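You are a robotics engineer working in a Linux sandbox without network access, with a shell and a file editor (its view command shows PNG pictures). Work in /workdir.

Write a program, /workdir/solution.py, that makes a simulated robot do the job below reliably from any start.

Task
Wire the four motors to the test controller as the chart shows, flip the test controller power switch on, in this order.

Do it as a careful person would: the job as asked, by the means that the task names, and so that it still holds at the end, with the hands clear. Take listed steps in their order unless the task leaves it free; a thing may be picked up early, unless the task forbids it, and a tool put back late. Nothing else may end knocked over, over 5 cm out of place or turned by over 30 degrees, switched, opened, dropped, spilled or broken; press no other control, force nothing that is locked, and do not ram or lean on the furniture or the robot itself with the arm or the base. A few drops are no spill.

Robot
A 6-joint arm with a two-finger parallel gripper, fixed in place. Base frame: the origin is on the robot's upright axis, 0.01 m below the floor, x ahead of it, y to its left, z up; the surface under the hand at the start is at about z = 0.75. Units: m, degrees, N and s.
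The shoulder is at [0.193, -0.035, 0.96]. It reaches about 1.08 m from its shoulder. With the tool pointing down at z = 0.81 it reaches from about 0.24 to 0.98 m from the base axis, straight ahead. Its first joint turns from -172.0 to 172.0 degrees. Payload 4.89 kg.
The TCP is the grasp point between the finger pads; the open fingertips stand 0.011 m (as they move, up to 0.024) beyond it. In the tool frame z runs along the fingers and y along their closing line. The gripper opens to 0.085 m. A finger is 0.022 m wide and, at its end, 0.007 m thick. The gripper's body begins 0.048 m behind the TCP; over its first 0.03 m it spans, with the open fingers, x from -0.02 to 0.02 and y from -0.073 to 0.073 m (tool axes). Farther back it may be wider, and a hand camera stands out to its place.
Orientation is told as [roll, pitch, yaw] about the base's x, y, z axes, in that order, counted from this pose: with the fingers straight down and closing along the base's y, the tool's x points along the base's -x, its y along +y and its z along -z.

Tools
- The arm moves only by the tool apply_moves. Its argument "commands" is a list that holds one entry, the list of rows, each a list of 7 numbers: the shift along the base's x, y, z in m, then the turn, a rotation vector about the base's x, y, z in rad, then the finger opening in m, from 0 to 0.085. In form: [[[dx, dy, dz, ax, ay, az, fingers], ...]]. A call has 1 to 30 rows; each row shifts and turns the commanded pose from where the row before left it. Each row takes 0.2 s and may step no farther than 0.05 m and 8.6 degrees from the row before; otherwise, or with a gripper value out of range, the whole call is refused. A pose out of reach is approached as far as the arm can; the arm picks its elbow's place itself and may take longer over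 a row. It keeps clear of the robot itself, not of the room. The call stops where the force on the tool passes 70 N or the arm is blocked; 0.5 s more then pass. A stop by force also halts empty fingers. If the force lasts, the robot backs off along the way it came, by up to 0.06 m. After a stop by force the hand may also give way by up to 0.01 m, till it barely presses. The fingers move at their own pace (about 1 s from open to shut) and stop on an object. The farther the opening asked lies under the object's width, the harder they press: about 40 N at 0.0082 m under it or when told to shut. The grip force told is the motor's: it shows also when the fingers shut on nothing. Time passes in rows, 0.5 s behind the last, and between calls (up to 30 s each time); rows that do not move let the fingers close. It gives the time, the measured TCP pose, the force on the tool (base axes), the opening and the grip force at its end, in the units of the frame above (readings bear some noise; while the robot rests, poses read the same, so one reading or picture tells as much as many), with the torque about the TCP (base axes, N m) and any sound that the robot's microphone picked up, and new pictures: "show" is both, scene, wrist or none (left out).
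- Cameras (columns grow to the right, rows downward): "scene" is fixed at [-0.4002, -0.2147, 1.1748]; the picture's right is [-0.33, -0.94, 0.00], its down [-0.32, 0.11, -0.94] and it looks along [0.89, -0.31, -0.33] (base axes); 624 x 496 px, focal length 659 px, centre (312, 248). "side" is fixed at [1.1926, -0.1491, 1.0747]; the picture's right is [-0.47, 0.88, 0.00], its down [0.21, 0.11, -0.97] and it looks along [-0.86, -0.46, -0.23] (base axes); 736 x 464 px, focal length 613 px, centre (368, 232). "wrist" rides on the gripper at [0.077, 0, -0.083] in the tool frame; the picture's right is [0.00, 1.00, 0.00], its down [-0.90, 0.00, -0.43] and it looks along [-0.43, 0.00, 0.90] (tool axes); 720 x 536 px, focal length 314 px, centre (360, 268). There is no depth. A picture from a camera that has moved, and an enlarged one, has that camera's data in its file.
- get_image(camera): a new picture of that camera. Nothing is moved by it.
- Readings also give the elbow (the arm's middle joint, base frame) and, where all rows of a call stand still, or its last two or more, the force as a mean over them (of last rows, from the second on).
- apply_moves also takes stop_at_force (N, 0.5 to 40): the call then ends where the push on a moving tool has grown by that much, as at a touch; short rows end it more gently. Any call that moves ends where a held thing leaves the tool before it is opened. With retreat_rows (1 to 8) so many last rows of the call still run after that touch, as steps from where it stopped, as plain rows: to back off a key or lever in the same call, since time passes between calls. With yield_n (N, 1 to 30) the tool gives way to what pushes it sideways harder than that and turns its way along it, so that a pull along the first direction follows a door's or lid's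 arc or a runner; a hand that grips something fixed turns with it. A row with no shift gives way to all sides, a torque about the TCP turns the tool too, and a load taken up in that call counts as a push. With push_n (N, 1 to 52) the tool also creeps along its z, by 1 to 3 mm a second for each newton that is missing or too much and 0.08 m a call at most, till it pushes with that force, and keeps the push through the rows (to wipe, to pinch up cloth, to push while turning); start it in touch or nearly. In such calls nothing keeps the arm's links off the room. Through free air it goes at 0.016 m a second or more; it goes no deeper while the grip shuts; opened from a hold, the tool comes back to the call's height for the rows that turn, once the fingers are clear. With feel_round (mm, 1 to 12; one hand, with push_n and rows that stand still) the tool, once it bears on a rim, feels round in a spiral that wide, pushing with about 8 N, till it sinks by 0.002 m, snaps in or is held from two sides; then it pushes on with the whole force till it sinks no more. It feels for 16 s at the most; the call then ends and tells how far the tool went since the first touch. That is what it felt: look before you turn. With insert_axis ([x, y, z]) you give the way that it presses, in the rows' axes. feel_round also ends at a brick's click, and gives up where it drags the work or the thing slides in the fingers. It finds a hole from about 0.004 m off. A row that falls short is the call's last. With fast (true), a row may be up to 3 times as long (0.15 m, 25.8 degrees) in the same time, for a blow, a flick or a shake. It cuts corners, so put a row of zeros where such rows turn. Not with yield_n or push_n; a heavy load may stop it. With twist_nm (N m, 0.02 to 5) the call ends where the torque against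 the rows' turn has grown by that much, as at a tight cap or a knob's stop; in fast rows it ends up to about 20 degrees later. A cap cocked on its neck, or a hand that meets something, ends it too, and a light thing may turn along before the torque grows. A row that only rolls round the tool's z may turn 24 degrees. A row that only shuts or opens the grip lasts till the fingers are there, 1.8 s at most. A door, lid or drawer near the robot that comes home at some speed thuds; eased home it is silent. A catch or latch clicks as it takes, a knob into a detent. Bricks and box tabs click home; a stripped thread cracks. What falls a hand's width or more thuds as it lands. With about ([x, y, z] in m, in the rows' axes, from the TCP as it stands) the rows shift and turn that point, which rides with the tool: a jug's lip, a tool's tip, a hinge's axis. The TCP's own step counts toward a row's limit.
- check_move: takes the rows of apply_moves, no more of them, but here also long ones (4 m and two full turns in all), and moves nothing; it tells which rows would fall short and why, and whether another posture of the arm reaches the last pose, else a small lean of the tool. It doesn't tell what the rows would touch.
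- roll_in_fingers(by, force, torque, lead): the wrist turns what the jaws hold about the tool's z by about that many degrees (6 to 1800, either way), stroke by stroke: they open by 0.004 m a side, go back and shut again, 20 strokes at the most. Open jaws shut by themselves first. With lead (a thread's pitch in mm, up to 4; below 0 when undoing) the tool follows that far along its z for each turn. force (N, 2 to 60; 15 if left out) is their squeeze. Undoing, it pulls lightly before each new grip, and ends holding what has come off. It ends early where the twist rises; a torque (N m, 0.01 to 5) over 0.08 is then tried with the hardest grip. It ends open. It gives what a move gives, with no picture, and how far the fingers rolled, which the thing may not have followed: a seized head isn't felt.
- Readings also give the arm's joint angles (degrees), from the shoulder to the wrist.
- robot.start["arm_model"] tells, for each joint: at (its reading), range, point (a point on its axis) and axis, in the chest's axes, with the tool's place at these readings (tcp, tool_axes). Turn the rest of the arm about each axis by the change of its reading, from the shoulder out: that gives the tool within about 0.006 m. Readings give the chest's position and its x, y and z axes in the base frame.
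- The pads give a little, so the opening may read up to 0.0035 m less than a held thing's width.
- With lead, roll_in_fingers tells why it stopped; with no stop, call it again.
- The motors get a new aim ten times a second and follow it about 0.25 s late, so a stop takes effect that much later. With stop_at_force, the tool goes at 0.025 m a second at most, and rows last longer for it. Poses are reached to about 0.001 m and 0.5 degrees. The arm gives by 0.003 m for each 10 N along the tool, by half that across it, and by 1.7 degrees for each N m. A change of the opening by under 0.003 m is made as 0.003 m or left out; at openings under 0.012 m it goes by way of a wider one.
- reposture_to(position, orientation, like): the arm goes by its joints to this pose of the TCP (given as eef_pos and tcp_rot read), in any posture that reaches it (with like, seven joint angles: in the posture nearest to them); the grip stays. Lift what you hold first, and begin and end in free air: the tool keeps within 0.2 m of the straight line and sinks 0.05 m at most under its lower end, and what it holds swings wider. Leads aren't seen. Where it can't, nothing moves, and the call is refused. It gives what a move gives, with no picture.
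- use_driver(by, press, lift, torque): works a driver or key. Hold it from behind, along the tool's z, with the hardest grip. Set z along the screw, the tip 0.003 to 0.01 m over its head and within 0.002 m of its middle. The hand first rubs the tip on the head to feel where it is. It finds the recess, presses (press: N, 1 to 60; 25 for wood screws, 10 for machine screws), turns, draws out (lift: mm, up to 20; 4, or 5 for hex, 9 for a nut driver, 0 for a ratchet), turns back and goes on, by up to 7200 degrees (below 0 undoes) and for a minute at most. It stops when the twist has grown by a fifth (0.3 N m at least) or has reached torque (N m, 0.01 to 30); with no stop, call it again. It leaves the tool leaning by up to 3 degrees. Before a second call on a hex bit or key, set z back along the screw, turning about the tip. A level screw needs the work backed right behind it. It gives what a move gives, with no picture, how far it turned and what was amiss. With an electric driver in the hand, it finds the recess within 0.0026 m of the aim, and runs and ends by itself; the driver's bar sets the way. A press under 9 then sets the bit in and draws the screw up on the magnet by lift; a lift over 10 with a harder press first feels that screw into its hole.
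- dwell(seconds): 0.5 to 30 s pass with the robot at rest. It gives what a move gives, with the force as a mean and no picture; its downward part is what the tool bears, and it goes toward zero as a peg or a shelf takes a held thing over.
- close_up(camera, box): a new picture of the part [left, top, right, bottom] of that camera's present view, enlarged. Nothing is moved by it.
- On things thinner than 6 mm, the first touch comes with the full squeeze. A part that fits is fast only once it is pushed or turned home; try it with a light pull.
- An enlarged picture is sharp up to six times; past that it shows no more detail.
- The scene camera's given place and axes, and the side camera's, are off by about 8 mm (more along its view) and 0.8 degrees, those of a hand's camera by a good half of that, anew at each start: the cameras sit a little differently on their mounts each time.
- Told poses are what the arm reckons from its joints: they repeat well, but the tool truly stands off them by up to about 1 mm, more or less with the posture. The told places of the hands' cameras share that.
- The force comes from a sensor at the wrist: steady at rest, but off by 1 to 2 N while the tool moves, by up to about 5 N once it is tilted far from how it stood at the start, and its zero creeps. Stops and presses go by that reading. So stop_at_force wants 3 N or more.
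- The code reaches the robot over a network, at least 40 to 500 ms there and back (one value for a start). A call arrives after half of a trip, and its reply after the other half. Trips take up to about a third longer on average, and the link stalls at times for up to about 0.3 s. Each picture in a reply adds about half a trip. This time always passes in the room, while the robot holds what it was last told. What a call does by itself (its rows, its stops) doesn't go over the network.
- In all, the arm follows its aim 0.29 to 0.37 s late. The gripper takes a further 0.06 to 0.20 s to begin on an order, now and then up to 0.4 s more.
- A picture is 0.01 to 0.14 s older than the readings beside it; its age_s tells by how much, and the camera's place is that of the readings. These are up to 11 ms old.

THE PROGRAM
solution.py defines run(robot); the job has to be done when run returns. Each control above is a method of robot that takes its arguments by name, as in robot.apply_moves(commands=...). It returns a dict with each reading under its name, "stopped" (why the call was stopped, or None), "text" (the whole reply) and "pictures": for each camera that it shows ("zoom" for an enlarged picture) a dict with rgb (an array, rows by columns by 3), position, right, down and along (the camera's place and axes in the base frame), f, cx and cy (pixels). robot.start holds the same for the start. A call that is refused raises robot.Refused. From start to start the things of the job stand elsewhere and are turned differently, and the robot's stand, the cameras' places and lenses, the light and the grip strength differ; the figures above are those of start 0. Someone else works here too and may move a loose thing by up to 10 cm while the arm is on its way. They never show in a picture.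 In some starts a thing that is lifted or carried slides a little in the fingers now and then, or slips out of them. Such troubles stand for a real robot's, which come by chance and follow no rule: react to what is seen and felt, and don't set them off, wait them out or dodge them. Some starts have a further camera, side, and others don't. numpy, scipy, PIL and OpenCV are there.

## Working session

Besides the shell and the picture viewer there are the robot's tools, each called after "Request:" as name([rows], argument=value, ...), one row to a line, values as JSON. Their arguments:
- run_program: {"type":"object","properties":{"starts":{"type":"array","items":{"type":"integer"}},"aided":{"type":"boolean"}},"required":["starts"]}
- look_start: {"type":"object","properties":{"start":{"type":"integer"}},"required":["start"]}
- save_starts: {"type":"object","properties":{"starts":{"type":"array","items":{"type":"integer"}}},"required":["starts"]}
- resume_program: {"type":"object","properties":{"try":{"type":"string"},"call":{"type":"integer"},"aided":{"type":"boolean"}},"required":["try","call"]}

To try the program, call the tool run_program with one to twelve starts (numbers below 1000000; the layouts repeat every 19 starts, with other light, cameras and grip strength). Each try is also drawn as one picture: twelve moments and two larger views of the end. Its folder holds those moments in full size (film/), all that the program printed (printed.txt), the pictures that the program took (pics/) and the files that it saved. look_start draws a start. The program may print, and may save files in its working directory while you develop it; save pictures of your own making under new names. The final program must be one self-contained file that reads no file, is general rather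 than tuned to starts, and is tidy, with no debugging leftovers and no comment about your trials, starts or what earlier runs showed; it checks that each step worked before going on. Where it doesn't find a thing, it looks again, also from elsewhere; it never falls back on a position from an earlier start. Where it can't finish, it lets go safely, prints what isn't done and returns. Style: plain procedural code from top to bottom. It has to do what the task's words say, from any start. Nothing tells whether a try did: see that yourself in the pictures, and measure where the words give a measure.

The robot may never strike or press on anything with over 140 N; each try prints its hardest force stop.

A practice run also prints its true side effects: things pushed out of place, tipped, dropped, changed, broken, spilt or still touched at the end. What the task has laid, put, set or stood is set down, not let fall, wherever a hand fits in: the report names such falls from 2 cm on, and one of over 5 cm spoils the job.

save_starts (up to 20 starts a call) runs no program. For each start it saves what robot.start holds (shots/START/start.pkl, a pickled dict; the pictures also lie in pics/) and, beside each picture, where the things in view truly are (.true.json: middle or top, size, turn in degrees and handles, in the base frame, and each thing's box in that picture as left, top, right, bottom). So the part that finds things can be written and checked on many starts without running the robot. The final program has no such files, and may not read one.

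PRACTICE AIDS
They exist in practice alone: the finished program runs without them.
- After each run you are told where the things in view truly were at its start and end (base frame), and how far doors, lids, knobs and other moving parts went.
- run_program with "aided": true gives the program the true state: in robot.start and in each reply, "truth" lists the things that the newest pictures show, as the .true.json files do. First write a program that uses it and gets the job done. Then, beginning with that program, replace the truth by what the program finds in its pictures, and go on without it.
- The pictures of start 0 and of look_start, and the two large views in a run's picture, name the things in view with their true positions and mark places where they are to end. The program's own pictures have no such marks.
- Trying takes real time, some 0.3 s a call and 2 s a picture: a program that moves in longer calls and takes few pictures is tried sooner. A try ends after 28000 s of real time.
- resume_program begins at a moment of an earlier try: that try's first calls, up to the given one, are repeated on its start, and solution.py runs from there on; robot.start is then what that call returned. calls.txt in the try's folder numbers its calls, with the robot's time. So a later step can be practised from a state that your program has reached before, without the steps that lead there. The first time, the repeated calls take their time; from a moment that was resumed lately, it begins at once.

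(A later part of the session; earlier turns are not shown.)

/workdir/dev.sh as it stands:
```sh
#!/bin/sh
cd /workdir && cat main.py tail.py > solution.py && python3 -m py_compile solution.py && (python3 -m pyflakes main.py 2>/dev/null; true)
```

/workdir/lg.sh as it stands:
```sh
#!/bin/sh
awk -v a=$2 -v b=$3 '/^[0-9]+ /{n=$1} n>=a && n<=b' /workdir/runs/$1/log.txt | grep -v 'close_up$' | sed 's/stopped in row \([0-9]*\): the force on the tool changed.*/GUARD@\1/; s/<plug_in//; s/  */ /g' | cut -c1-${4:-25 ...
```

```bash
cd /workdir && sed -n 900,1400p main.py; cat tail.py
```

```text
def safe_height(boxes, route, lowest):
    """The least height, from `lowest` up, at which the hand passes along the route."""
    hand = hand_points(2 * BODY_HALF[1])
    poses = np.concatenate([np.linspace(a, b, 2 + int(np.linalg.norm((b - a)[:2]) / 0.008 + abs(b - a)[3] / 10))
                            for a, b in zip(route, route[1:])])
    for height in np.arange(lowest, TRAVEL_Z, 0.006):
        if all(clearance(boxes, at_height(pose, height), hand) > 0.002 for pose in poses):
            return height
    return TRAVEL_Z


def give_slack(job, start):
    """Go part of the way back, so that no lead is taut round the fingers when they let go."""
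    back = (start - job.aim) * [1, 1, 0, 1, 0, 0]
    move(job, [job.aim + back * min(0.08 / max(np.linalg.norm(back[:2]), 1e-3), 0.7)], step=0.02, guard=12.0)


def draw_lead(job, leads, lead, plug, grasp, goal):
    if not travel(job, at_height(grasp, HOVER_Z), AROUND_LEAD):
        raise RuntimeError("the lead is out of reach")
    view = close_view(job, grasp[:3], 0.12)
    rows, columns = np.nonzero(colour_masks(view.rgb, job.wood)[lead.colour])
    level = make_pose(grasp[:3], grasp[3])
    seen = into(level, on_plane(view, np.column_stack([columns, rows]), 0.003))
    seen = seen[(np.abs(seen[:, 0]) < 0.008) & (np.abs(seen[:, 1]) < 0.009)]
    if len(seen) < 100:
        raise RuntimeError("the lead is no longer where it was seen")
    grasp = make_pose(out_of(level, [0, np.median(seen[:, 1]), 0]), *grasp[3:])
    if clearance(np.array(equipment_boxes()), grasp, hand_points(AROUND_LEAD)) < 0.001:
        raise RuntimeError("there is no room to take the lead")
    move(job, [at_height(grasp, 0.025)], step=0.015)
    move(job, [at_height(grasp, 0.006)], guard=6.0)
    move(job, [at_height(grasp, -0.002)], step=0.001, guard=4.0, pressing=True)
    touch = hand_pose(job)[2]
    if touch > 0.007:
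        raise RuntimeError("something lies in the fingers' way")
    move(job, [at_height(grasp, touch + 0.0005 - AROUND_LEAD / 2 * abs(np.sin(np.radians(grasp[5]))))], pressing=True)
    if not 0.0008 < set_fingers(job, SHUT) < 0.0065:
        raise RuntimeError("the fingers missed the lead")
    height = safe_height(obstacles(leads, plug, lead), [grasp, goal], 0.018)
    route = find_route(job, [at_height(grasp, height)], at_height(goal, height), [goal])
    if route is None or not move(job, route, step=0.02, guard=6.0):
        give_slack(job, grasp)
        raise RuntimeError("the lead could not be drawn all the way")
    set_fingers(job, AROUND_LEAD)


# ---------------------------------------------------------------- plugging in

def pick_plug(job, leads, lead, plug, socket):
    """Look at the plug from close by, take it, and return its pose in the hand as it should then be."""
    boxes = obstacles(leads, plug)
    if not travel(job, at_height(roomy_grasp(job, boxes, plug, socket, 0.003), HOVER_Z), AROUND_PLUG):
        raise RuntimeError("the plug is out of reach")
    view = close_view(job, plug[:3], 0.11)
    masks = colour_masks(view.rgb, job.wood)
    outline = body_outline(view, masks, lead.colour, plug[:3], 0.01)
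    if outline is None:
        raise RuntimeError("the plug is no longer where it was seen")
    fits = [fit_body(view, outline, make_pose([*plug[:2], z], plug[3], 0, roll), [0.02, 0.02, 0.0008, 30, 2, 2])
            for z, roll in ((BODY_HALF[2], 0), (BODY_HALF[1], 90))]
    seen, agreement = max(fits, key=lambda fit: fit[1])
    if agreement < 0.45:
        raise RuntimeError("the plug does not lie as it was seen")
    if is_covered(view, masks, lead.colour, seen):
        raise RuntimeError("another lead lies across the plug")
    grasp = roomy_grasp(job, boxes, seen, socket, 0.0015)
    if grasp is None or abs(grasp[3] - job.aim[3]) > 30:
        raise RuntimeError("there is no room to take the plug")
    move(job, [at_height(grasp, grasp[2] + 0.022)], step=0.015)
    if not move(job, [grasp], step=0.004, guard=6.0) and hand_pose(job)[2] > grasp[2] + 0.003:
        raise RuntimeError("something lies in the fingers' way")
    hand = hand_pose(job)
    set_fingers(job, SHUT)
    return make_pose(into(hand, seen[:3]) * [1, 0, 1], 0, seen[4] - hand[4])


def holds_plug(job):
    return abs(job.reply["opening"] - 2 * BODY_HALF[1]) < 0.002


def sharp_edges(view, pixels, normals, reach):
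    """The pixels moved along their normals to the strongest change of colour, and which of them found one."""
    steps = np.arange(-reach, reach + 0.25, 0.5)
    lines = pixels[:, None] + steps[:, None] * normals[:, None]
    smooth = cv2.GaussianBlur(view.rgb.astype(np.float32), (0, 0), 0.9)
    change = sum(np.gradient(sample(smooth[..., channel], lines, 1), axis=1) ** 2 for channel in range(3))
    peak = steps[change.argmax(axis=1)]
    weights = change ** 2 * (np.abs(steps - peak[:, None]) <= 2) + 1e-9
    found = (change.max(axis=1) > 4.0) & (np.abs(peak) < reach - 1)
    return pixels + normals * (weights @ steps / weights.sum(axis=1))[:, None], found


def outline_samples(view, pose, corners):
    points = project(view, out_of(pose, corners))
    hull, pixels, normals = ConvexHull(points), [], []
    for (a, b), side in zip(points[hull.simplices], hull.equations):
        count = int(np.linalg.norm(b - a) / 4)
        pixels += [a + (b - a) * (step + 0.5) / count for step in range(count)]
        normals += [side[:2]] * count
    return np.array(pixels), np.array(normals)


def held_plug(job, view, colour, expected):
    """The pose of the held plug in the hand.  The pads fix its sides, but it may slide or tip between them."""
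    hand = hand_pose(job)
    view = SimpleNamespace(**{**vars(view), "place": into(hand, view.place), "axes": axes_of(hand).T @ view.axes})
    masks = colour_masks(view.rgb, job.wood)
    outline = body_outline(view, masks, colour, expected[:3], 0.012)
    if outline is None or not holds_plug(job):
        raise RuntimeError("the plug is not in the fingers")
    slack = [0.004, 0.001, 0.001, 0.5, 4, 0]
    pose, agreement = fit_body(view, outline, expected, slack)
    if agreement < 0.45 or is_covered(view, masks, colour, pose):
        raise RuntimeError("the plug does not sit cleanly in the fingers")
    scale, body, tip = pixels_per_metre(view, pose[:3]), body_corners(), tip_corners()
    tail = lattice((-0.013, -0.04), (0.0045, -0.0045), (0.004, -0.008))
    for reach in (0.0012 * scale, 0.0006 * scale):
        pixels, normals = outline_samples(view, pose, body)
        top = on_plane(view, pixels, pose[2] + 0.006)
        at_pads = (np.abs(top[:, 0]) < 0.0125) & (np.abs(top[:, 1] - pose[1]) > 0.007)
        body_edges, found = sharp_edges(view, pixels, normals, reach)
        body_edges = body_edges[found & ~at_pads & (outside(view, pose, tail, pixels) > 0)]
        pixels, normals = outline_samples(view, pose, tip)
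        tip_edges, found = sharp_edges(view, pixels, normals, reach)
        tip_edges = tip_edges[found & (outside(view, pose, body, pixels) > 5)]
        pose, _ = fit_pose(lambda p: np.append(outside(view, p, body, body_edges), outside(view, p, tip, tip_edges)),
                           pose, expected, slack, 0.8)
    return pose


def offering_pose(job, held, socket, gap):
    """The hand pose that holds the plug's tip as level as reach allows, so far in front of the socket's mouth."""
    pose = make_pose(SOCKETS[socket] + [0, gap, 0], FACING, np.clip(-held[4], *job.leans[socket]))
    return make_pose(out_of(pose, -out_of(held, [TIP_END, 0, 0])), *pose[3:])


def fit_to_insert(job, held, socket):
    """Whether the plug is held firmly and straight enough, and stands far enough out of the fingers to go home."""
    home = offering_pose(job, held, socket, -TIP_LENGTH)
    return abs(home[4] + held[4]) < 4 and 0.0125 < home[1] < 0.027 and -0.003 < held[2] < 0.014


def carry(job, leads, lead, plug, goal):
    """Carry the held plug low over the bench, turning it only where the hand is clear of the equipment."""
    start = job.aim
    clear = shifted(start, y=max(min(0.09, goal[1]) - start[1], 0.0))
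    if not in_reach(job, at_height(clear, CARRY_Z)):
        clear = shifted(clear, x=-0.05 * np.sign(clear[0]))
    route = find_route(job, [at_height(start, CARRY_Z), at_height(clear, CARRY_Z)], at_height(goal, CARRY_Z))
    if route is None:
        raise RuntimeError("there is no way to carry the plug")
    height = safe_height(obstacles(leads, plug, lead), [start] + route, CARRY_Z)
    if not move(job, [at_height(pose, height) for pose in [start] + route], step=0.03, guard=6.0):
        if not holds_plug(job):
            raise RuntimeError("the plug slipped out")
        give_slack(job, start)
        raise RuntimeError("the lead caught on something")


def free_spot(job, leads, lead, plug):
    """A hand pose near the present one at which the held plug can be laid down and taken up again."""
    boxes, hand, foreign = obstacles(leads, plug), hand_points(AROUND_PLUG), other_leads(leads, lead)
    spots = []
    for x, y in product(job.aim[0] + np.arange(-0.12, 0.121, 0.02), np.arange(0.09, 0.23, 0.02)):
        spot = make_pose([x, y, BODY_HALF[2]], job.aim[3])
        if has_slack(lead, spot, 0.0):
            cost = resting_cost(job, spot, boxes, hand, foreign) + 0.5 * np.linalg.norm(spot[:2] - job.aim[:2])
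            spots.append((cost, make_pose([x, y, CARRY_Z], job.aim[3], LEAN)))
    return min(spots, key=lambda item: item[0])[1] if spots else job.aim


def lay_flat(job, leads, lead, plug):
    """Tip a plug that was taken lying on its narrow side, so that it settles on a broad one."""
    spot = free_spot(job, leads, lead, plug)
    carry(job, leads, lead, plug, spot)
    boxes, hand = np.array(equipment_boxes()), hand_points(AROUND_PLUG)
    job.tip_side = -job.tip_side
    for roll in (45 * job.tip_side, -45 * job.tip_side):
        tipped = make_pose([*spot[:2], 0.018], spot[3], 0, roll)
        if in_reach(job, tipped) and clearance(boxes, tipped, np.vstack([hand, hand + [0, 0, 0.1]])) > 0.015:
            move(job, [at_height(tipped, HOVER_Z), tipped], step=0.01, guard=6.0)
            set_fingers(job, AROUND_PLUG)
            move(job, [at_height(tipped, 0.07), at_height(spot, TRAVEL_Z)], step=0.02)
            return
    raise RuntimeError("there is no room to tip the plug")


def mouth_offset(view, socket):
    """Where this view shows the socket's mouth off its place, so that errors common to plug and socket drop out."""
    xs, zs = np.meshgrid(np.arange(-90, 91) * 1e-4, np.arange(-65, 66) * 1e-4)
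    pixels = project(view, SOCKETS[socket] + np.stack([xs, 0 * xs, zs], axis=-1))
    pattern = np.pad(np.zeros((63, 123), np.float32), 10, constant_values=1)
    scores = cv2.matchTemplate(sample(view.rgb.astype(np.float32).min(axis=2), pixels, 1), pattern,
                               cv2.TM_CCOEFF_NORMED)
    _, score, _, (column, row) = cv2.minMaxLoc(scores)
    if score < 0.6:
        return np.zeros(3)
    return np.array([column - scores.shape[1] // 2, 0, row - scores.shape[0] // 2]) * 1e-4


def tip_depth(job, held):
    return -out_of(hand_pose(job), out_of(held, [TIP_END, 0, 0]))[1]


def press_home(job, colour, socket, held, touching):
    """Press harder step by step, through the give of the arm, till the plug snaps in; then ease off."""
    home = False
    for depth in (0.015, 0.0185, 0.0215):
        finished = move(job, [shifted(touching, y=-depth)] * 2, step=0.002, pressing=True)
        home = any(sound in str(job.reply.get("heard")) for sound in ("snap", "click"))
        if home or not finished or np.linalg.norm(job.reply["force"]) > 50:
            break
    move(job, [shifted(job.aim, y=hand_pose(job)[1] - job.aim[1] - 0.0005)], step=0.003, pressing=True)
    if not home:
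        held = held_plug(job, close_view(job, seated_pose(socket)[:3], 0.07), colour, held)
        home = tip_depth(job, held) > TIP_LENGTH - 0.0012
    return home


def leave_socket(job):
    set_fingers(job, AROUND_PLUG)
    move(job, [shifted(job.aim, y=0.003, z=0.014)], step=0.007)


def insert(job, colour, socket, held):
    """Line the plug up by sight, feel whether its tip enters, and press it home; False if it needs a new grip."""
    for x, z in ((0, 0), (0, 0.0015), (0, -0.0015), (0.0015, 0), (-0.0015, 0), (0, 0.003), (0, -0.003)):
        if not move(job, [offering_pose(job, held, socket, 0.014)] * 2, step=0.02, guard=8.0):
            raise RuntimeError("the way to the socket is blocked" if holds_plug(job) else "the plug slipped out")
        view = close_view(job, SOCKETS[socket] + [0, 0.028, 0], 0.08)
        held = held_plug(job, view, colour, held)
        if not fit_to_insert(job, held, socket):
            return False
        touching = shifted(offering_pose(job, held, socket, 0.0), *(mouth_offset(view, socket) + [x, 0, z + SAG]))
        move(job, [shifted(touching, y=0.004)], step=0.004)
        move(job, [shifted(touching, y=-0.0065)] * 2, step=0.002, pressing=True)
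        if not holds_plug(job):
            raise RuntimeError("the plug slipped out")
        if tip_depth(job, held) > 0.0012:
            home = press_home(job, colour, socket, held, touching)
            if home or tip_depth(job, held) > 0.003:
                job.seated.add(socket)
                leave_socket(job)
                if not home:
                    check_seats(job, [socket])
                return True
        move(job, [shifted(touching, y=0.006)], step=0.004)
    return False


def plug_in(job, leads, lead, plug, socket):
    """Take the plug and insert it.  One that is held askew is laid down in the open, to be taken anew."""
    held = pick_plug(job, leads, lead, plug, socket)
    upright = abs(job.aim[5]) < 3
    if upright and abs(job.reply["opening"] - 2 * BODY_HALF[2]) < 0.0015:
        lay_flat(job, leads, lead, plug)
        return
    if not (holds_plug(job) if upright else job.reply["opening"] > 0.012):
        raise RuntimeError("the fingers did not close on the plug alone")
    if upright:
        stages = [offering_pose(job, held, socket, gap) for gap in (0.085, 0.07, 0.055, 0.04, 0.025)]
        stage = next((pose for pose in stages if in_reach(job, at_height(pose, HOVER_Z))), stages[-1])
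        carry(job, leads, lead, plug, stage)
        held = held_plug(job, close_view(job, out_of(job.aim, held[:3]), 0.075), lead.colour, held)
        if fit_to_insert(job, held, socket) and insert(job, lead.colour, socket, held):
            return
    spot = free_spot(job, leads, lead, plug)
    carry(job, leads, lead, plug, make_pose(spot[:3], spot[3], np.clip(-held[4], -30, 15), job.aim[5]))
    let_go(job)


def let_go(job):
    """Set down whatever the fingers hold, away from the sockets, and open them."""
    if job.opening != SHUT:
        return
    holding = job.reply["opening"] > 0.002
    if holding and job.aim[2] > 0.012:
        if job.aim[1] < 0.06 and abs(job.aim[3] - FACING) < 10:
            move(job, [shifted(job.aim, y=0.06 - job.aim[1])], step=0.01, guard=15.0)
        boxes, hand = np.array(equipment_boxes()), hand_points(AROUND_PLUG)
        heights = [z for z in np.arange(GRIP_Z, job.aim[2], 0.004) if clearance(boxes, at_height(job.aim, z), hand) > 0]
        if heights:
            move(job, [at_height(job.aim, heights[0])], step=0.003, guard=5.0)
    set_fingers(job, AROUND_PLUG if job.reply["opening"] > 0.008 else AROUND_LEAD)


def seat_gap(job, view, masks, socket):
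    """How far the plug's body stands off its socket, or None if there is no plug of the right colour."""
    pose = seated_pose(socket)
    outline = body_outline(view, masks, job.wiring[socket], pose[:3], 0.005)
    if outline is None:
        return None
    seen, agreement = fit_body(view, outline, pose, [0.001, 0.01, 0.0001, 1, 1, 0])
    gap = seen[1] - pose[1]
    return gap if agreement > 0.45 and -0.003 < gap < TIP_LENGTH else None


def press_again(job, socket, gap):
    """Take a new grip on a plug that sits part way in its socket, and press it home."""
    plug = shifted(seated_pose(socket), y=gap)
    grasp = make_pose(plug[:3] + [0, GRIP_SETBACK + 0.002, -0.005], FACING, np.clip(LEAN, *job.leans[socket]))
    above = shifted(grasp, z=0.02)
    beside = shifted(above, x=0.0 if in_reach(job, at_height(grasp, TRAVEL_Z)) else -0.03 * np.sign(grasp[0]))
    if travel(job, beside, AROUND_PLUG) and move(job, [above, grasp], step=0.005, guard=6.0):
        set_fingers(job, SHUT)
        try:
            if holds_plug(job):
                held = make_pose(into(grasp, plug[:3]), 0, -grasp[4])
                press_home(job, job.wiring[socket], socket, held, shifted(grasp, y=TIP_LENGTH - gap))
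        finally:
            leave_socket(job)


def check_seats(job, sockets):
    """Look at these sockets from close by, and press loose plugs again.  True if all were home."""
    home = True
    for socket in sockets:
        places = [make_pose([part * SOCKET_X[socket], y, TRAVEL_Z], FACING, pitch)
                  for part in (1.0, 0.8, 0.6) for y, pitch in ((0.0, LEAN), (0.03, -18))]
        if not any(in_reach(job, place) and travel(job, place, WIDE) for place in places):
            raise RuntimeError("a socket can't be looked at")
        view = close_view(job, seated_pose(socket)[:3], 0.1)
        gap = seat_gap(job, view, colour_masks(view.rgb, job.wood), socket)
        if gap is None:
            job.seated.discard(socket)
        elif gap > 0.002:
            press_again(job, socket, gap)
        home = home and gap is not None and gap <= 0.002
    return home


def open_tasks(job, leads):
    """Loose ends as lead, end and whether its plug can be taken as it lies, in the order to see to them.

    Leads near the sockets come first, as the others would come to lie over them; a lead once begun is finished.
    A plug wedged at the equipment is freed first.  Then the motor's end goes in, which draws the other end along.
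    """
    tasks = []
    for lead in leads.values():
        begun = bool(lead.seated) or job.turns[-1:] == [lead.colour]
        rank = (0.5 * (lead.points[:, 1].mean() + lead.points[:, 1].min()) - 0.3 * begun
                + 0.1 * max(job.turns.count(lead.colour) - 5, 0))
        rank += 0.05 * any(colour in leads and not leads[colour].seated for end in lead.ends for _, colour in end.under)
        for end in lead.ends:
            socket = socket_for(job, lead, end)
            ready = not (end.covered or setbacks(job, lead.colour, end.plug, 0.012) > 1
                         or would_snag(leads, end, -2, end.plug, SOCKETS[socket] + STAGE)
                         or roomy_grasp(job, obstacles(leads, end.plug), end.plug, socket, 0.003) is None)
            wedged = not ready and end.path[0, 1] < 0.04
            tasks.append(((rank, not wedged, socket not in MOTORS), lead, end, ready))
    return [task[1:] for task in sorted(tasks, key=lambda task: task[0])]


def survey(job):
    """Look over the leads, from further places too while a plug is missing."""
    best, best_count = {}, -1
    for x, y in ((0, 0), (0.14, -0.04), (-0.14, -0.04), (0, 0.06)):
        if travel(job, shifted(OVERVIEW, x, y), WIDE):
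            leads = find_leads(job, wide_view(job))
            count = sum(len(lead.plugs) + len(lead.seated) for lead in leads.values())
            if count > best_count:
                best, best_count = leads, count
            if count == len(SOCKETS):
                break
    return best


def advance(job, leads):
    """Plug in one plug, or draw one into the open.  A step that fails is noted, and the hand is freed."""
    for lead, end, ready in open_tasks(job, leads):
        plan = None if ready else plan_drawing(job, leads, lead, end)
        if ready or plan:
            job.turns.append(lead.colour)
            try:
                if ready:
                    plug_in(job, leads, lead, end.plug, socket_for(job, lead, end))
                else:
                    draw_lead(job, leads, lead, end.plug, *plan)
            except RuntimeError as trouble:
                print(f"{lead.colour} lead: {trouble}; looking again")
                job.failures.append((lead.colour, end.plug if ready else plan[0]))
                let_go(job)
            return True
    return False


def brushing_past(leads):
    """The leads as though none hung or lay in the way: they give, so the hand may touch them where it has to."""
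    for lead in leads.values():
        lead.hanging = []
        for end in lead.ends:
            end.covered, end.under = end.plug is None, []
    return leads


def wire_motors(job):
    idle = 0
    for _ in range(60):
        leads = survey(job)
        if len(job.seated) == len(SOCKETS):
            if check_seats(job, range(len(SOCKETS))):
                return
            idle += 1
        elif not (advance(job, leads) or advance(job, brushing_past(leads))):
            job.failures.clear()
            idle += 1
        if idle > 5:
            break
    raise RuntimeError("not every plug could be brought home")


# ---------------------------------------------------------------- the power switch

def switch_knob(job):
    """Where the switch's red knob is; it leans towards -x when the power is on."""
    for y, pitch in ((0.0, LEAN), (0.03, -20)):
        if travel(job, make_pose([SWITCH_PIVOT[0], y, 0.135], FACING, pitch), WIDE):
            view = close_view(job, SWITCH_PIVOT + [0, 0, 0.018], 0.09)
            rows, columns = np.nonzero(colour_masks(view.rgb, job.wood)["red"])
            points = on_plane(view, np.column_stack([columns, rows]), SWITCH_PIVOT[1], axis=1)
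            points = points[np.linalg.norm(points - SWITCH_PIVOT - [0, 0, 0.02], axis=1) < 0.02]
            if len(points) > 200:
                return points.mean(axis=0)
    raise RuntimeError("the power switch was not found")


def switch_on(job):
    """Push the knob over with the side of the shut fingers, a little farther each time that it stays off."""
    for overtravel in (0.001, 0.004, 0.008, 0.012, None):
        knob = switch_knob(job)
        if knob[0] < SWITCH_PIVOT[0] - 0.005:
            return
        if overtravel is None:
            break
        start = make_pose([knob[0] + 0.028, knob[1], SWITCH_PIVOT[2] + 0.017], FACING)
        end = shifted(start, x=SWITCH_PIVOT[0] + 0.003 - overtravel - start[0])
        if travel(job, at_height(start, TRAVEL_Z), SHUT) and set_fingers(job, SHUT) < 0.002:
            if move(job, [start], step=0.01, guard=6.0):
                move(job, [end], step=0.002, guard=min(15.0 + 2500 * overtravel, 40.0), pressing=True)
            move(job, [shifted(job.aim, x=0.008), at_height(shifted(job.aim, x=0.008), TRAVEL_Z)], step=0.015)
    raise RuntimeError("the power switch did not go over")


def run(robot):
    job = SimpleNamespace(robot=robot, reply=robot.start, frame=np.zeros(6), mount=np.zeros(6), aim=None,
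                          opening=WIDE, leans=None, wood=None, wiring=None, seated=set(), turns=[], failures=[], tip_side=1)
    job.aim = hand_pose(job)
    try:
        find_equipment(job)
        job.leans = [socket_leans(job, socket) for socket in range(len(SOCKETS))]
        measure_wood(job)
        job.wiring = read_chart(job)
        wire_motors(job)
        switch_on(job)
        print("All four motors are wired and the controller is on.")
    except (RuntimeError, robot.Refused) as trouble:
        print(f"Not done: {trouble}. {len(job.seated)} of {len(SOCKETS)} plugs are in; the power is not switched on.")
        let_go(job)
    if job.wood is not None:
        travel(job, OVERVIEW, WIDE)


# ======== development logging ========
import pickle as _pk, sys as _sys, time as _time, traceback as _tb
np.set_printoptions(precision=4, suppress=True, linewidth=200)
_LOG, _TXT, _N = [], open("log.txt", "w"), [0]
def _say(*a):
    print(*a, file=_TXT); _TXT.flush()
def _mm(p):
    return "None" if p is None else "[" + " ".join(f"{v*1000:.1f}" for v in p[:3]) + " | " + " ".join(f"{v:.1f}" for v in p[3:]) + "]"
class _Spy:
    def __init__(s, robot):
        s._r, s.start, s.Refused = robot, robot.start, robot.Refused
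    def __getattr__(s, name):
        fn = getattr(s._r, name)
        def call(**kw):
            f, names, job = _sys._getframe(1), [], None
            while f is not None:
                if f.f_code.co_name in globals() and not f.f_code.co_name.startswith("_"):
                    names.append(f.f_code.co_name)
                job = job or f.f_locals.get("job")
                f = f.f_back
            names = [n for n in names if n not in ("move", "snapshot", "run", "wire_motors", "advance")]
            _N[0] += 1
            r = fn(**kw)
            where = "<".join(names[:3])
            if name == "apply_moves":
                h = hand_pose(SimpleNamespace(reply=r, frame=job.frame))
                F = np.array(r["force"]) @ axes_of(job.frame)
                _say(_N[0], f"t{r['time']}", where, len(kw["commands"][0]), _mm(h), "F", F.round(1), "o", round(r["opening"] * 1000, 1),
                     r["stopped"] or "", r.get("heard") or "", "SHORT" if "out of reach" in r["text"] else "")
            elif name == "check_move":
                if "fall short" in r["text"]: _say(_N[0], where, "check: short")
            else:
                _say(_N[0], where, name)
            e = {k: v for k, v in r.items() if k != "pictures"}
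            e["pictures"] = {c: {k: v for k, v in p.items() if k != "rgb"} for c, p in (r.get("pictures") or {}).items()}
            _LOG.append(dict(n=_N[0], name=name, where=names, kw=kw, reply=e,
                             job={k: (set(v) if isinstance(v, set) else list(v) if isinstance(v, list) else v) for k, v in vars(job).items() if k not in ("robot", "reply")},
                             last={k: v for k, v in job.reply.items() if k not in ("pictures", "arm_model")}))
            return r
        return call
def _trace(name, show):
    fn = globals()[name]
    def _wrapped(*a, **k):
        try:
            out = fn(*a, **k)
        except RuntimeError as e:
            _say("   !!", name, e); raise
        _say("   ==", name, show(out, *a)); return out
    globals()[name] = _wrapped
def _enter(name, show):
    fn = globals()[name]
    def _wrapped(*a, **k):
        _say("##", name, show(*a))
        try:
            return fn(*a, **k)
        except RuntimeError as e:
            _say("## !!", name, e); raise
    globals()[name] = _wrapped
_trace("held_plug", lambda o, j, v, c, e: _mm(o) + " expected " + _mm(e))
_trace("mouth_offset", lambda o, v, s: (o * 1000).round(1))
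_trace("tip_depth", lambda o, *a: round(o * 1000, 1))
_trace("seat_gap", lambda o, j, v, m, s: (s, o if o is None else round(o * 1000, 1)))
_trace("chart_colours", lambda o, *a: o)
_trace("calibrate", lambda o, j: (o, j.frame, j.mount * 1000))
_trace("switch_knob", lambda o, j: (o - SWITCH_PIVOT) * 1000)
_trace("find_leads", lambda o, j, v: "; ".join(f"{c} {l.seated} " + " ".join(("?" if e.plug is None else str([round(e.plug[0]*1000),round(e.plug[1]*1000),round(e.plug[3])])) + "C" * int(e.covered) + "".join(f"u{i}{k[0]}" for i,k in e.under) for e in l.ends) for c, l in o.items()))
_enter("plug_in", lambda j, ls, l, p, s: f"{l.colour} {_mm(p)} -> {s}")
_enter("draw_lead", lambda j, ls, l, p, g, goal: f"{l.colour} plug {_mm(p)} grasp {_mm(g)} goal {_mm(goal)}")
_enter("lay_flat", lambda *a: "")
_enter("press_again", lambda j, s, g: (s, g))
_run = run
def run(robot):
    try:
        _run(_Spy(robot))
    except Exception:
        _say(_tb.format_exc()); print(_tb.format_exc())
    finally:
        _pk.dump(_LOG, open("log.pkl", "wb"))
```

```bash
cd /workdir && ./dev.sh && ./lg.sh 013_start5 50 125 | cut -c1-200
```

```text
50 t52.8 let_go 11 [-210.6 90.2 5.1 | -90.1 -17.7 -0.3] F [-0.3 -0.1 0.3] o 18.0 
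51 t54.3 set_fingers<let_go 2 [-210.6 90.2 5.1 | -90.1 -17.7 -0.3] F [-0.3 -0. 0.8] o 27.9 
52 t59.4 rise<travel<survey 5 [-210.4 89.7 115.1 | -90.1 -17.7 -0.3] F [-0.4 -0.3 0.5] o 27.9 
54 t62.0 travel<survey 9 [0.5 159.8 335.2 | -90.0 -0.1 0.2] F [ 0.7 0.8 -0.2] o 85.3 
 == find_leads red [] [288, 138, 1] [-152, 136, 179]; green [] [-247, 205, 176] [193, 169, -3]; blue [] [74, 58, 10] [-224, 67, -71]; yellow [] [-273, 45, 186]u2bu13bu14b [161, 119, 15]u26bu27bu38b
## plug_in blue [-223.8 67.4 7.0 | -71.4 0.0 0.0] -> 0
58 t65.5 travel<pick_plug 9 [-225.2 69.2 114.5 | -71.2 0.2 -9.0] F [ 0.3 -0.4 0.5] o 27.5 
59 t67.2 travel<pick_plug 5 [-224.5 69.1 49.8 | -71.3 0.2 -9.1] F [0.2 0.4 0.2] o 27.5 
61 t68.4 pick_plug 2 [-223.4 70.2 27.5 | -70.1 -3.9 -0.2] F [ 0.1 -0.1 0. ] o 27.5 
62 t70.3 pick_plug 6 [-223.8 71.3 5.1 | -70.1 -3.9 -0.2] F [0.1 0.4 0.5] o 27.5 
63 t71.8 set_fingers<pick_plug 2 [-223.7 71.2 5.1 | -70.1 -4.3 0.1] F [0.1 0.7 0.3] o 19.0 
65 t76.0 carry 6 [-270.0 50.4 36.1 | -89.7 -3.7 0.2] F [1. 0.3 0.4] o 19.0 
 == held_plug [2.8 -0.2 4.0 | -1.3 5.9 0.0] expected [2.8 -0.0 4.7 | 0.0 3.4 0.0]
67 t77.6 insert 2 [-269.4 40.2 30.4 | -90.2 -5.9 0.0] F [-0. 0.6 0.2] o 19.0 
 == held_plug [2.9 0.2 3.9 | -1.4 6.0 0.0] expected [2.8 -0.2 4.0 | -1.3 5.9 0.0]
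 == mouth_offset [-0.2 0. -0.3]
69 t79.1 insert 3 [-270.0 29.1 30.2 | -90.2 -5.9 0.0] F [0.5 0.2 0.4] o 19.0 
70 t81.2 insert 7 [-269.5 24.9 30.8 | -89.7 -5.1 0.0] F [ 0.3 18.8 6.8] o 18.7 
 == tip_depth 0.6
71 t82.7 insert 4 [-269.6 31.9 29.9 | -89.7 -5.9 0.0] F [0.6 0.3 0.2] o 18.7 
72 t83.9 insert 2 [-269.6 39.4 29.9 | -89.7 -5.9 0.0] F [0.7 0.6 0.3] o 18.7 
 == held_plug [3.2 -0.0 3.3 | -1.3 5.5 0.0] expected [2.9 0.2 3.9 | -1.4 6.0 0.0]
 == mouth_offset [-0.2 0. -0.3]
74 t85.5 insert 3 [-269.9 30.2 31.8 | -90.2 -5.8 0.0] F [ 0.2 0.7 -0.2] o 18.7 
75 t87.6 insert 7 [-269.4 25.7 32.2 | -90.2 -4.5 0.0] F [ 0.1 22.5 3.8] o 18.4 
 == tip_depth 0.1
76 t89.1 insert 4 [-269.2 30.9 31.9 | -90.2 -5.5 0.0] F [-0. 0.5 0.5] o 18.4 
77 t90.3 insert 2 [-269.6 39.6 30.7 | -90.2 -5.5 0.0] F [-0.2 -0.1 -0.6] o 18.4 
 == held_plug [2.6 0.1 3.3 | -3.3 3.7 0.0] expected [3.2 -0.0 3.3 | -1.3 5.5 0.0]
 == mouth_offset [-0.2 0. -0.4]
79 t91.9 insert 3 [-269.4 29.4 29.3 | -89.7 -3.5 0.1] F [0.2 1.1 0.1] o 18.4 
80 t94.0 insert 7 [-269.0 25.8 28.9 | -90.1 -2.8 -0.1] F [-0. 20.4 6.6] o 18.4 
 == tip_depth -0.4
81 t95.5 insert 4 [-268.7 31.2 28.6 | -89.9 -3.8 0.0] F [ 0.5 -0.2 0.2] o 18.4 
82 t96.7 insert 2 [-269.1 39.6 30.4 | -89.9 -3.8 0.0] F [ 0.2 -0.5 0.8] o 18.4 
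 == held_plug [2.8 -0.6 3.3 | -3.2 3.5 0.0] expected [2.6 0.1 3.3 | -3.3 3.7 0.0]
 == mouth_offset [-0.2 0. -0.3]
84 t98.2 insert 3 [-266.7 29.7 30.7 | -89.9 -3.8 0.0] F [ 0.6 0.6 -0.7] o 18.4 
85 t100.3 insert 7 [-267.0 25.7 31.0 | -89.9 -2.7 -0.1] F [-2.4 20.6 5.3] o 18.4 
 == tip_depth -0.2
86 t101.8 insert 4 [-266.9 31.7 30.4 | -89.9 -3.6 -0.1] F [ 0.2 -0.1 -0.1] o 18.4 
87 t103.0 insert 2 [-267.8 39.4 30.2 | -89.9 -3.6 -0.1] F [ 0.2 0.2 -0.1] o 18.4 
 == held_plug [2.7 -0.7 3.5 | -3.0 3.5 0.0] expected [2.8 -0.6 3.3 | -3.2 3.5 0.0]
 == mouth_offset [-0.2 0. -0.3]
89 t104.5 insert 3 [-270.1 29.5 30.2 | -89.9 -3.2 0.2] F [0.5 0. 0. ] o 18.4 
90 t106.6 insert 7 [-269.8 24.3 31.0 | -90.2 -2.6 -0.1] F [-0.5 16.7 4.7] o 18.4 
 == tip_depth 1.2
91 t108.1 insert 4 [-269.6 31.2 30.6 | -90.0 -3.4 -0.1] F [-0. 0.2 0.2] o 18.4 
92 t109.3 insert 2 [-267.8 39.4 30.2 | -90.0 -3.4 -0.1] F [-0.1 0.1 0.3] o 18.4 
 == held_plug [2.8 -0.7 3.6 | -2.6 3.1 0.0] expected [2.7 -0.7 3.5 | -3.0 3.5 0.0]
 == mouth_offset [-0.3 0. 0. ]
94 t110.8 insert 3 [-268.5 29.4 33.6 | -90.0 -3.0 0.2] F [-0.3 0.6 0. ] o 18.4 
95 t112.9 insert 7 [-268.9 25.9 33.6 | -90.2 -2.0 0.2] F [ 0.4 19.3 2.8] o 18.4 
 == tip_depth -0.2
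96 t114.3 insert 4 [-268.9 31.8 33.9 | -90.1 -3.1 -0.1] F [-0.1 0.8 0.5] o 18.4 
97 t115.6 insert 2 [-268.0 39.6 31.0 | -90.1 -3.0 -0.1] F [ 0.3 -0.1 0.3] o 18.4 
 == held_plug [2.8 -0.2 3.4 | -2.6 3.1 0.0] expected [2.8 -0.7 3.6 | -2.6 3.1 0.0]
 == mouth_offset [-0.3 0. -0.1]
99 t117.1 insert 3 [-268.9 30.1 27.2 | -90.1 -3.0 -0.1] F [0.4 0.6 0.6] o 18.4 
100 t119.2 insert 7 [-269.0 25.8 27.6 | -90.2 -2.0 -0.1] F [ 1. 17.7 2.7] o 18.4 
 == tip_depth -0.1
101 t120.7 insert 4 [-269.9 31.8 28.1 | -90.1 -3.1 -0.1] F [0.4 0.1 0.9] o 18.4 
103 t125.4 carry 6 [-209.6 89.9 35.5 | -90.1 -6.1 0.1] F [0.4 0.3 0.1] o 18.4 
104 t128.3 let_go 11 [-210.0 89.9 4.9 | -90.1 -6.1 0.1] F [-0.1 0.3 0.7] o 18.4 
105 t129.6 set_fingers<let_go 2 [-210.0 89.9 5.0 | -90.1 -6.1 0.1] F [0.2 0.1 0.8] o 27.9 
106 t134.7 rise<travel<survey 5 [-209.3 90.3 114.7 | -90.1 -6.1 0.1] F [ 0.7 -0.3 0. ] o 27.9 
108 t137.2 travel<survey 9 [-0.1 160.5 334.9 | -90.0 -0.1 0.1] F [0.3 0.2 0.1] o 84.7 
 == find_leads red [] [288, 138, 1] [-152, 136, 181]; green [] [-247, 205, 175] [193, 169, -3]; blue [] [-212, 77, -66]u15ru16r [74, 58, 3]u24ru25r; yellow [] [-272, 45, 185]u13bu14b [162, 119, 13]u26
## plug_in blue [-212.1 76.9 7.0 | -66.4 0.0 0.0] -> 0
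112 t140.5 travel<pick_plug 8 [-213.1 79.0 115.3 | -66.2 -3.8 0.1] F [0.7 0.6 0.2] o 28.6 
113 t142.2 travel<pick_plug 5 [-213.0 78.1 50.2 | -66.2 -3.8 0.0] F [-0.1 0.5 0. ] o 28.6 
115 t143.5 pick_plug 2 [-212.8 79.5 26.9 | -65.7 -3.8 0.0] F [0.8 0.8 0.1] o 28.6 
116 t145.4 pick_plug 6 [-213.1 79.7 5.2 | -65.7 -3.8 0.0] F [0.1 0.8 0.4] o 28.6 
117 t147.1 set_fingers<pick_plug 2 [-213.1 79.7 5.2 | -65.7 -3.8 0.0] F [0.3 0.9 0.3] o 18.0 
119 t151.8 carry 7 [-270.0 49.4 35.7 | -89.9 -3.3 -0.1] F [0.5 1.4 0. ] o 18.0 
 == held_plug [2.3 0.0 2.4 | -0.2 3.9 0.0] expected [2.0 0.0 3.2 | 0.0 2.9 0.0]
121 t153.4 insert 2 [-270.4 39.3 31.6 | -89.8 -4.0 0.0] F [ 0.1 0.5 -0.2] o 18.0 
 == held_plug [2.3 -0.2 2.3 | -0.3 4.0 0.0] expected [2.3 0.0 2.4 | -0.2 3.9 0.0]
 == mouth_offset [-0.3 0. -0.4]
123 t154.9 insert 3 [-269.7 29.0 31.8 | -89.9 -4.0 0.0] F [ 0.4 1.2 -0.1] o 18.0 
124 t157.0 insert 7 [-269.9 24.0 32.2 | -90.0 -3.2 0.0] F [-0.5 16.3 4.3] o 18.0 
 == tip_depth 1.2
125 t158.4 insert 4 [-269.8 31.3 31.8 | -89.8 -4.0 0.0] F [ 0.5 0.4 -0.7] o 18.0 
```

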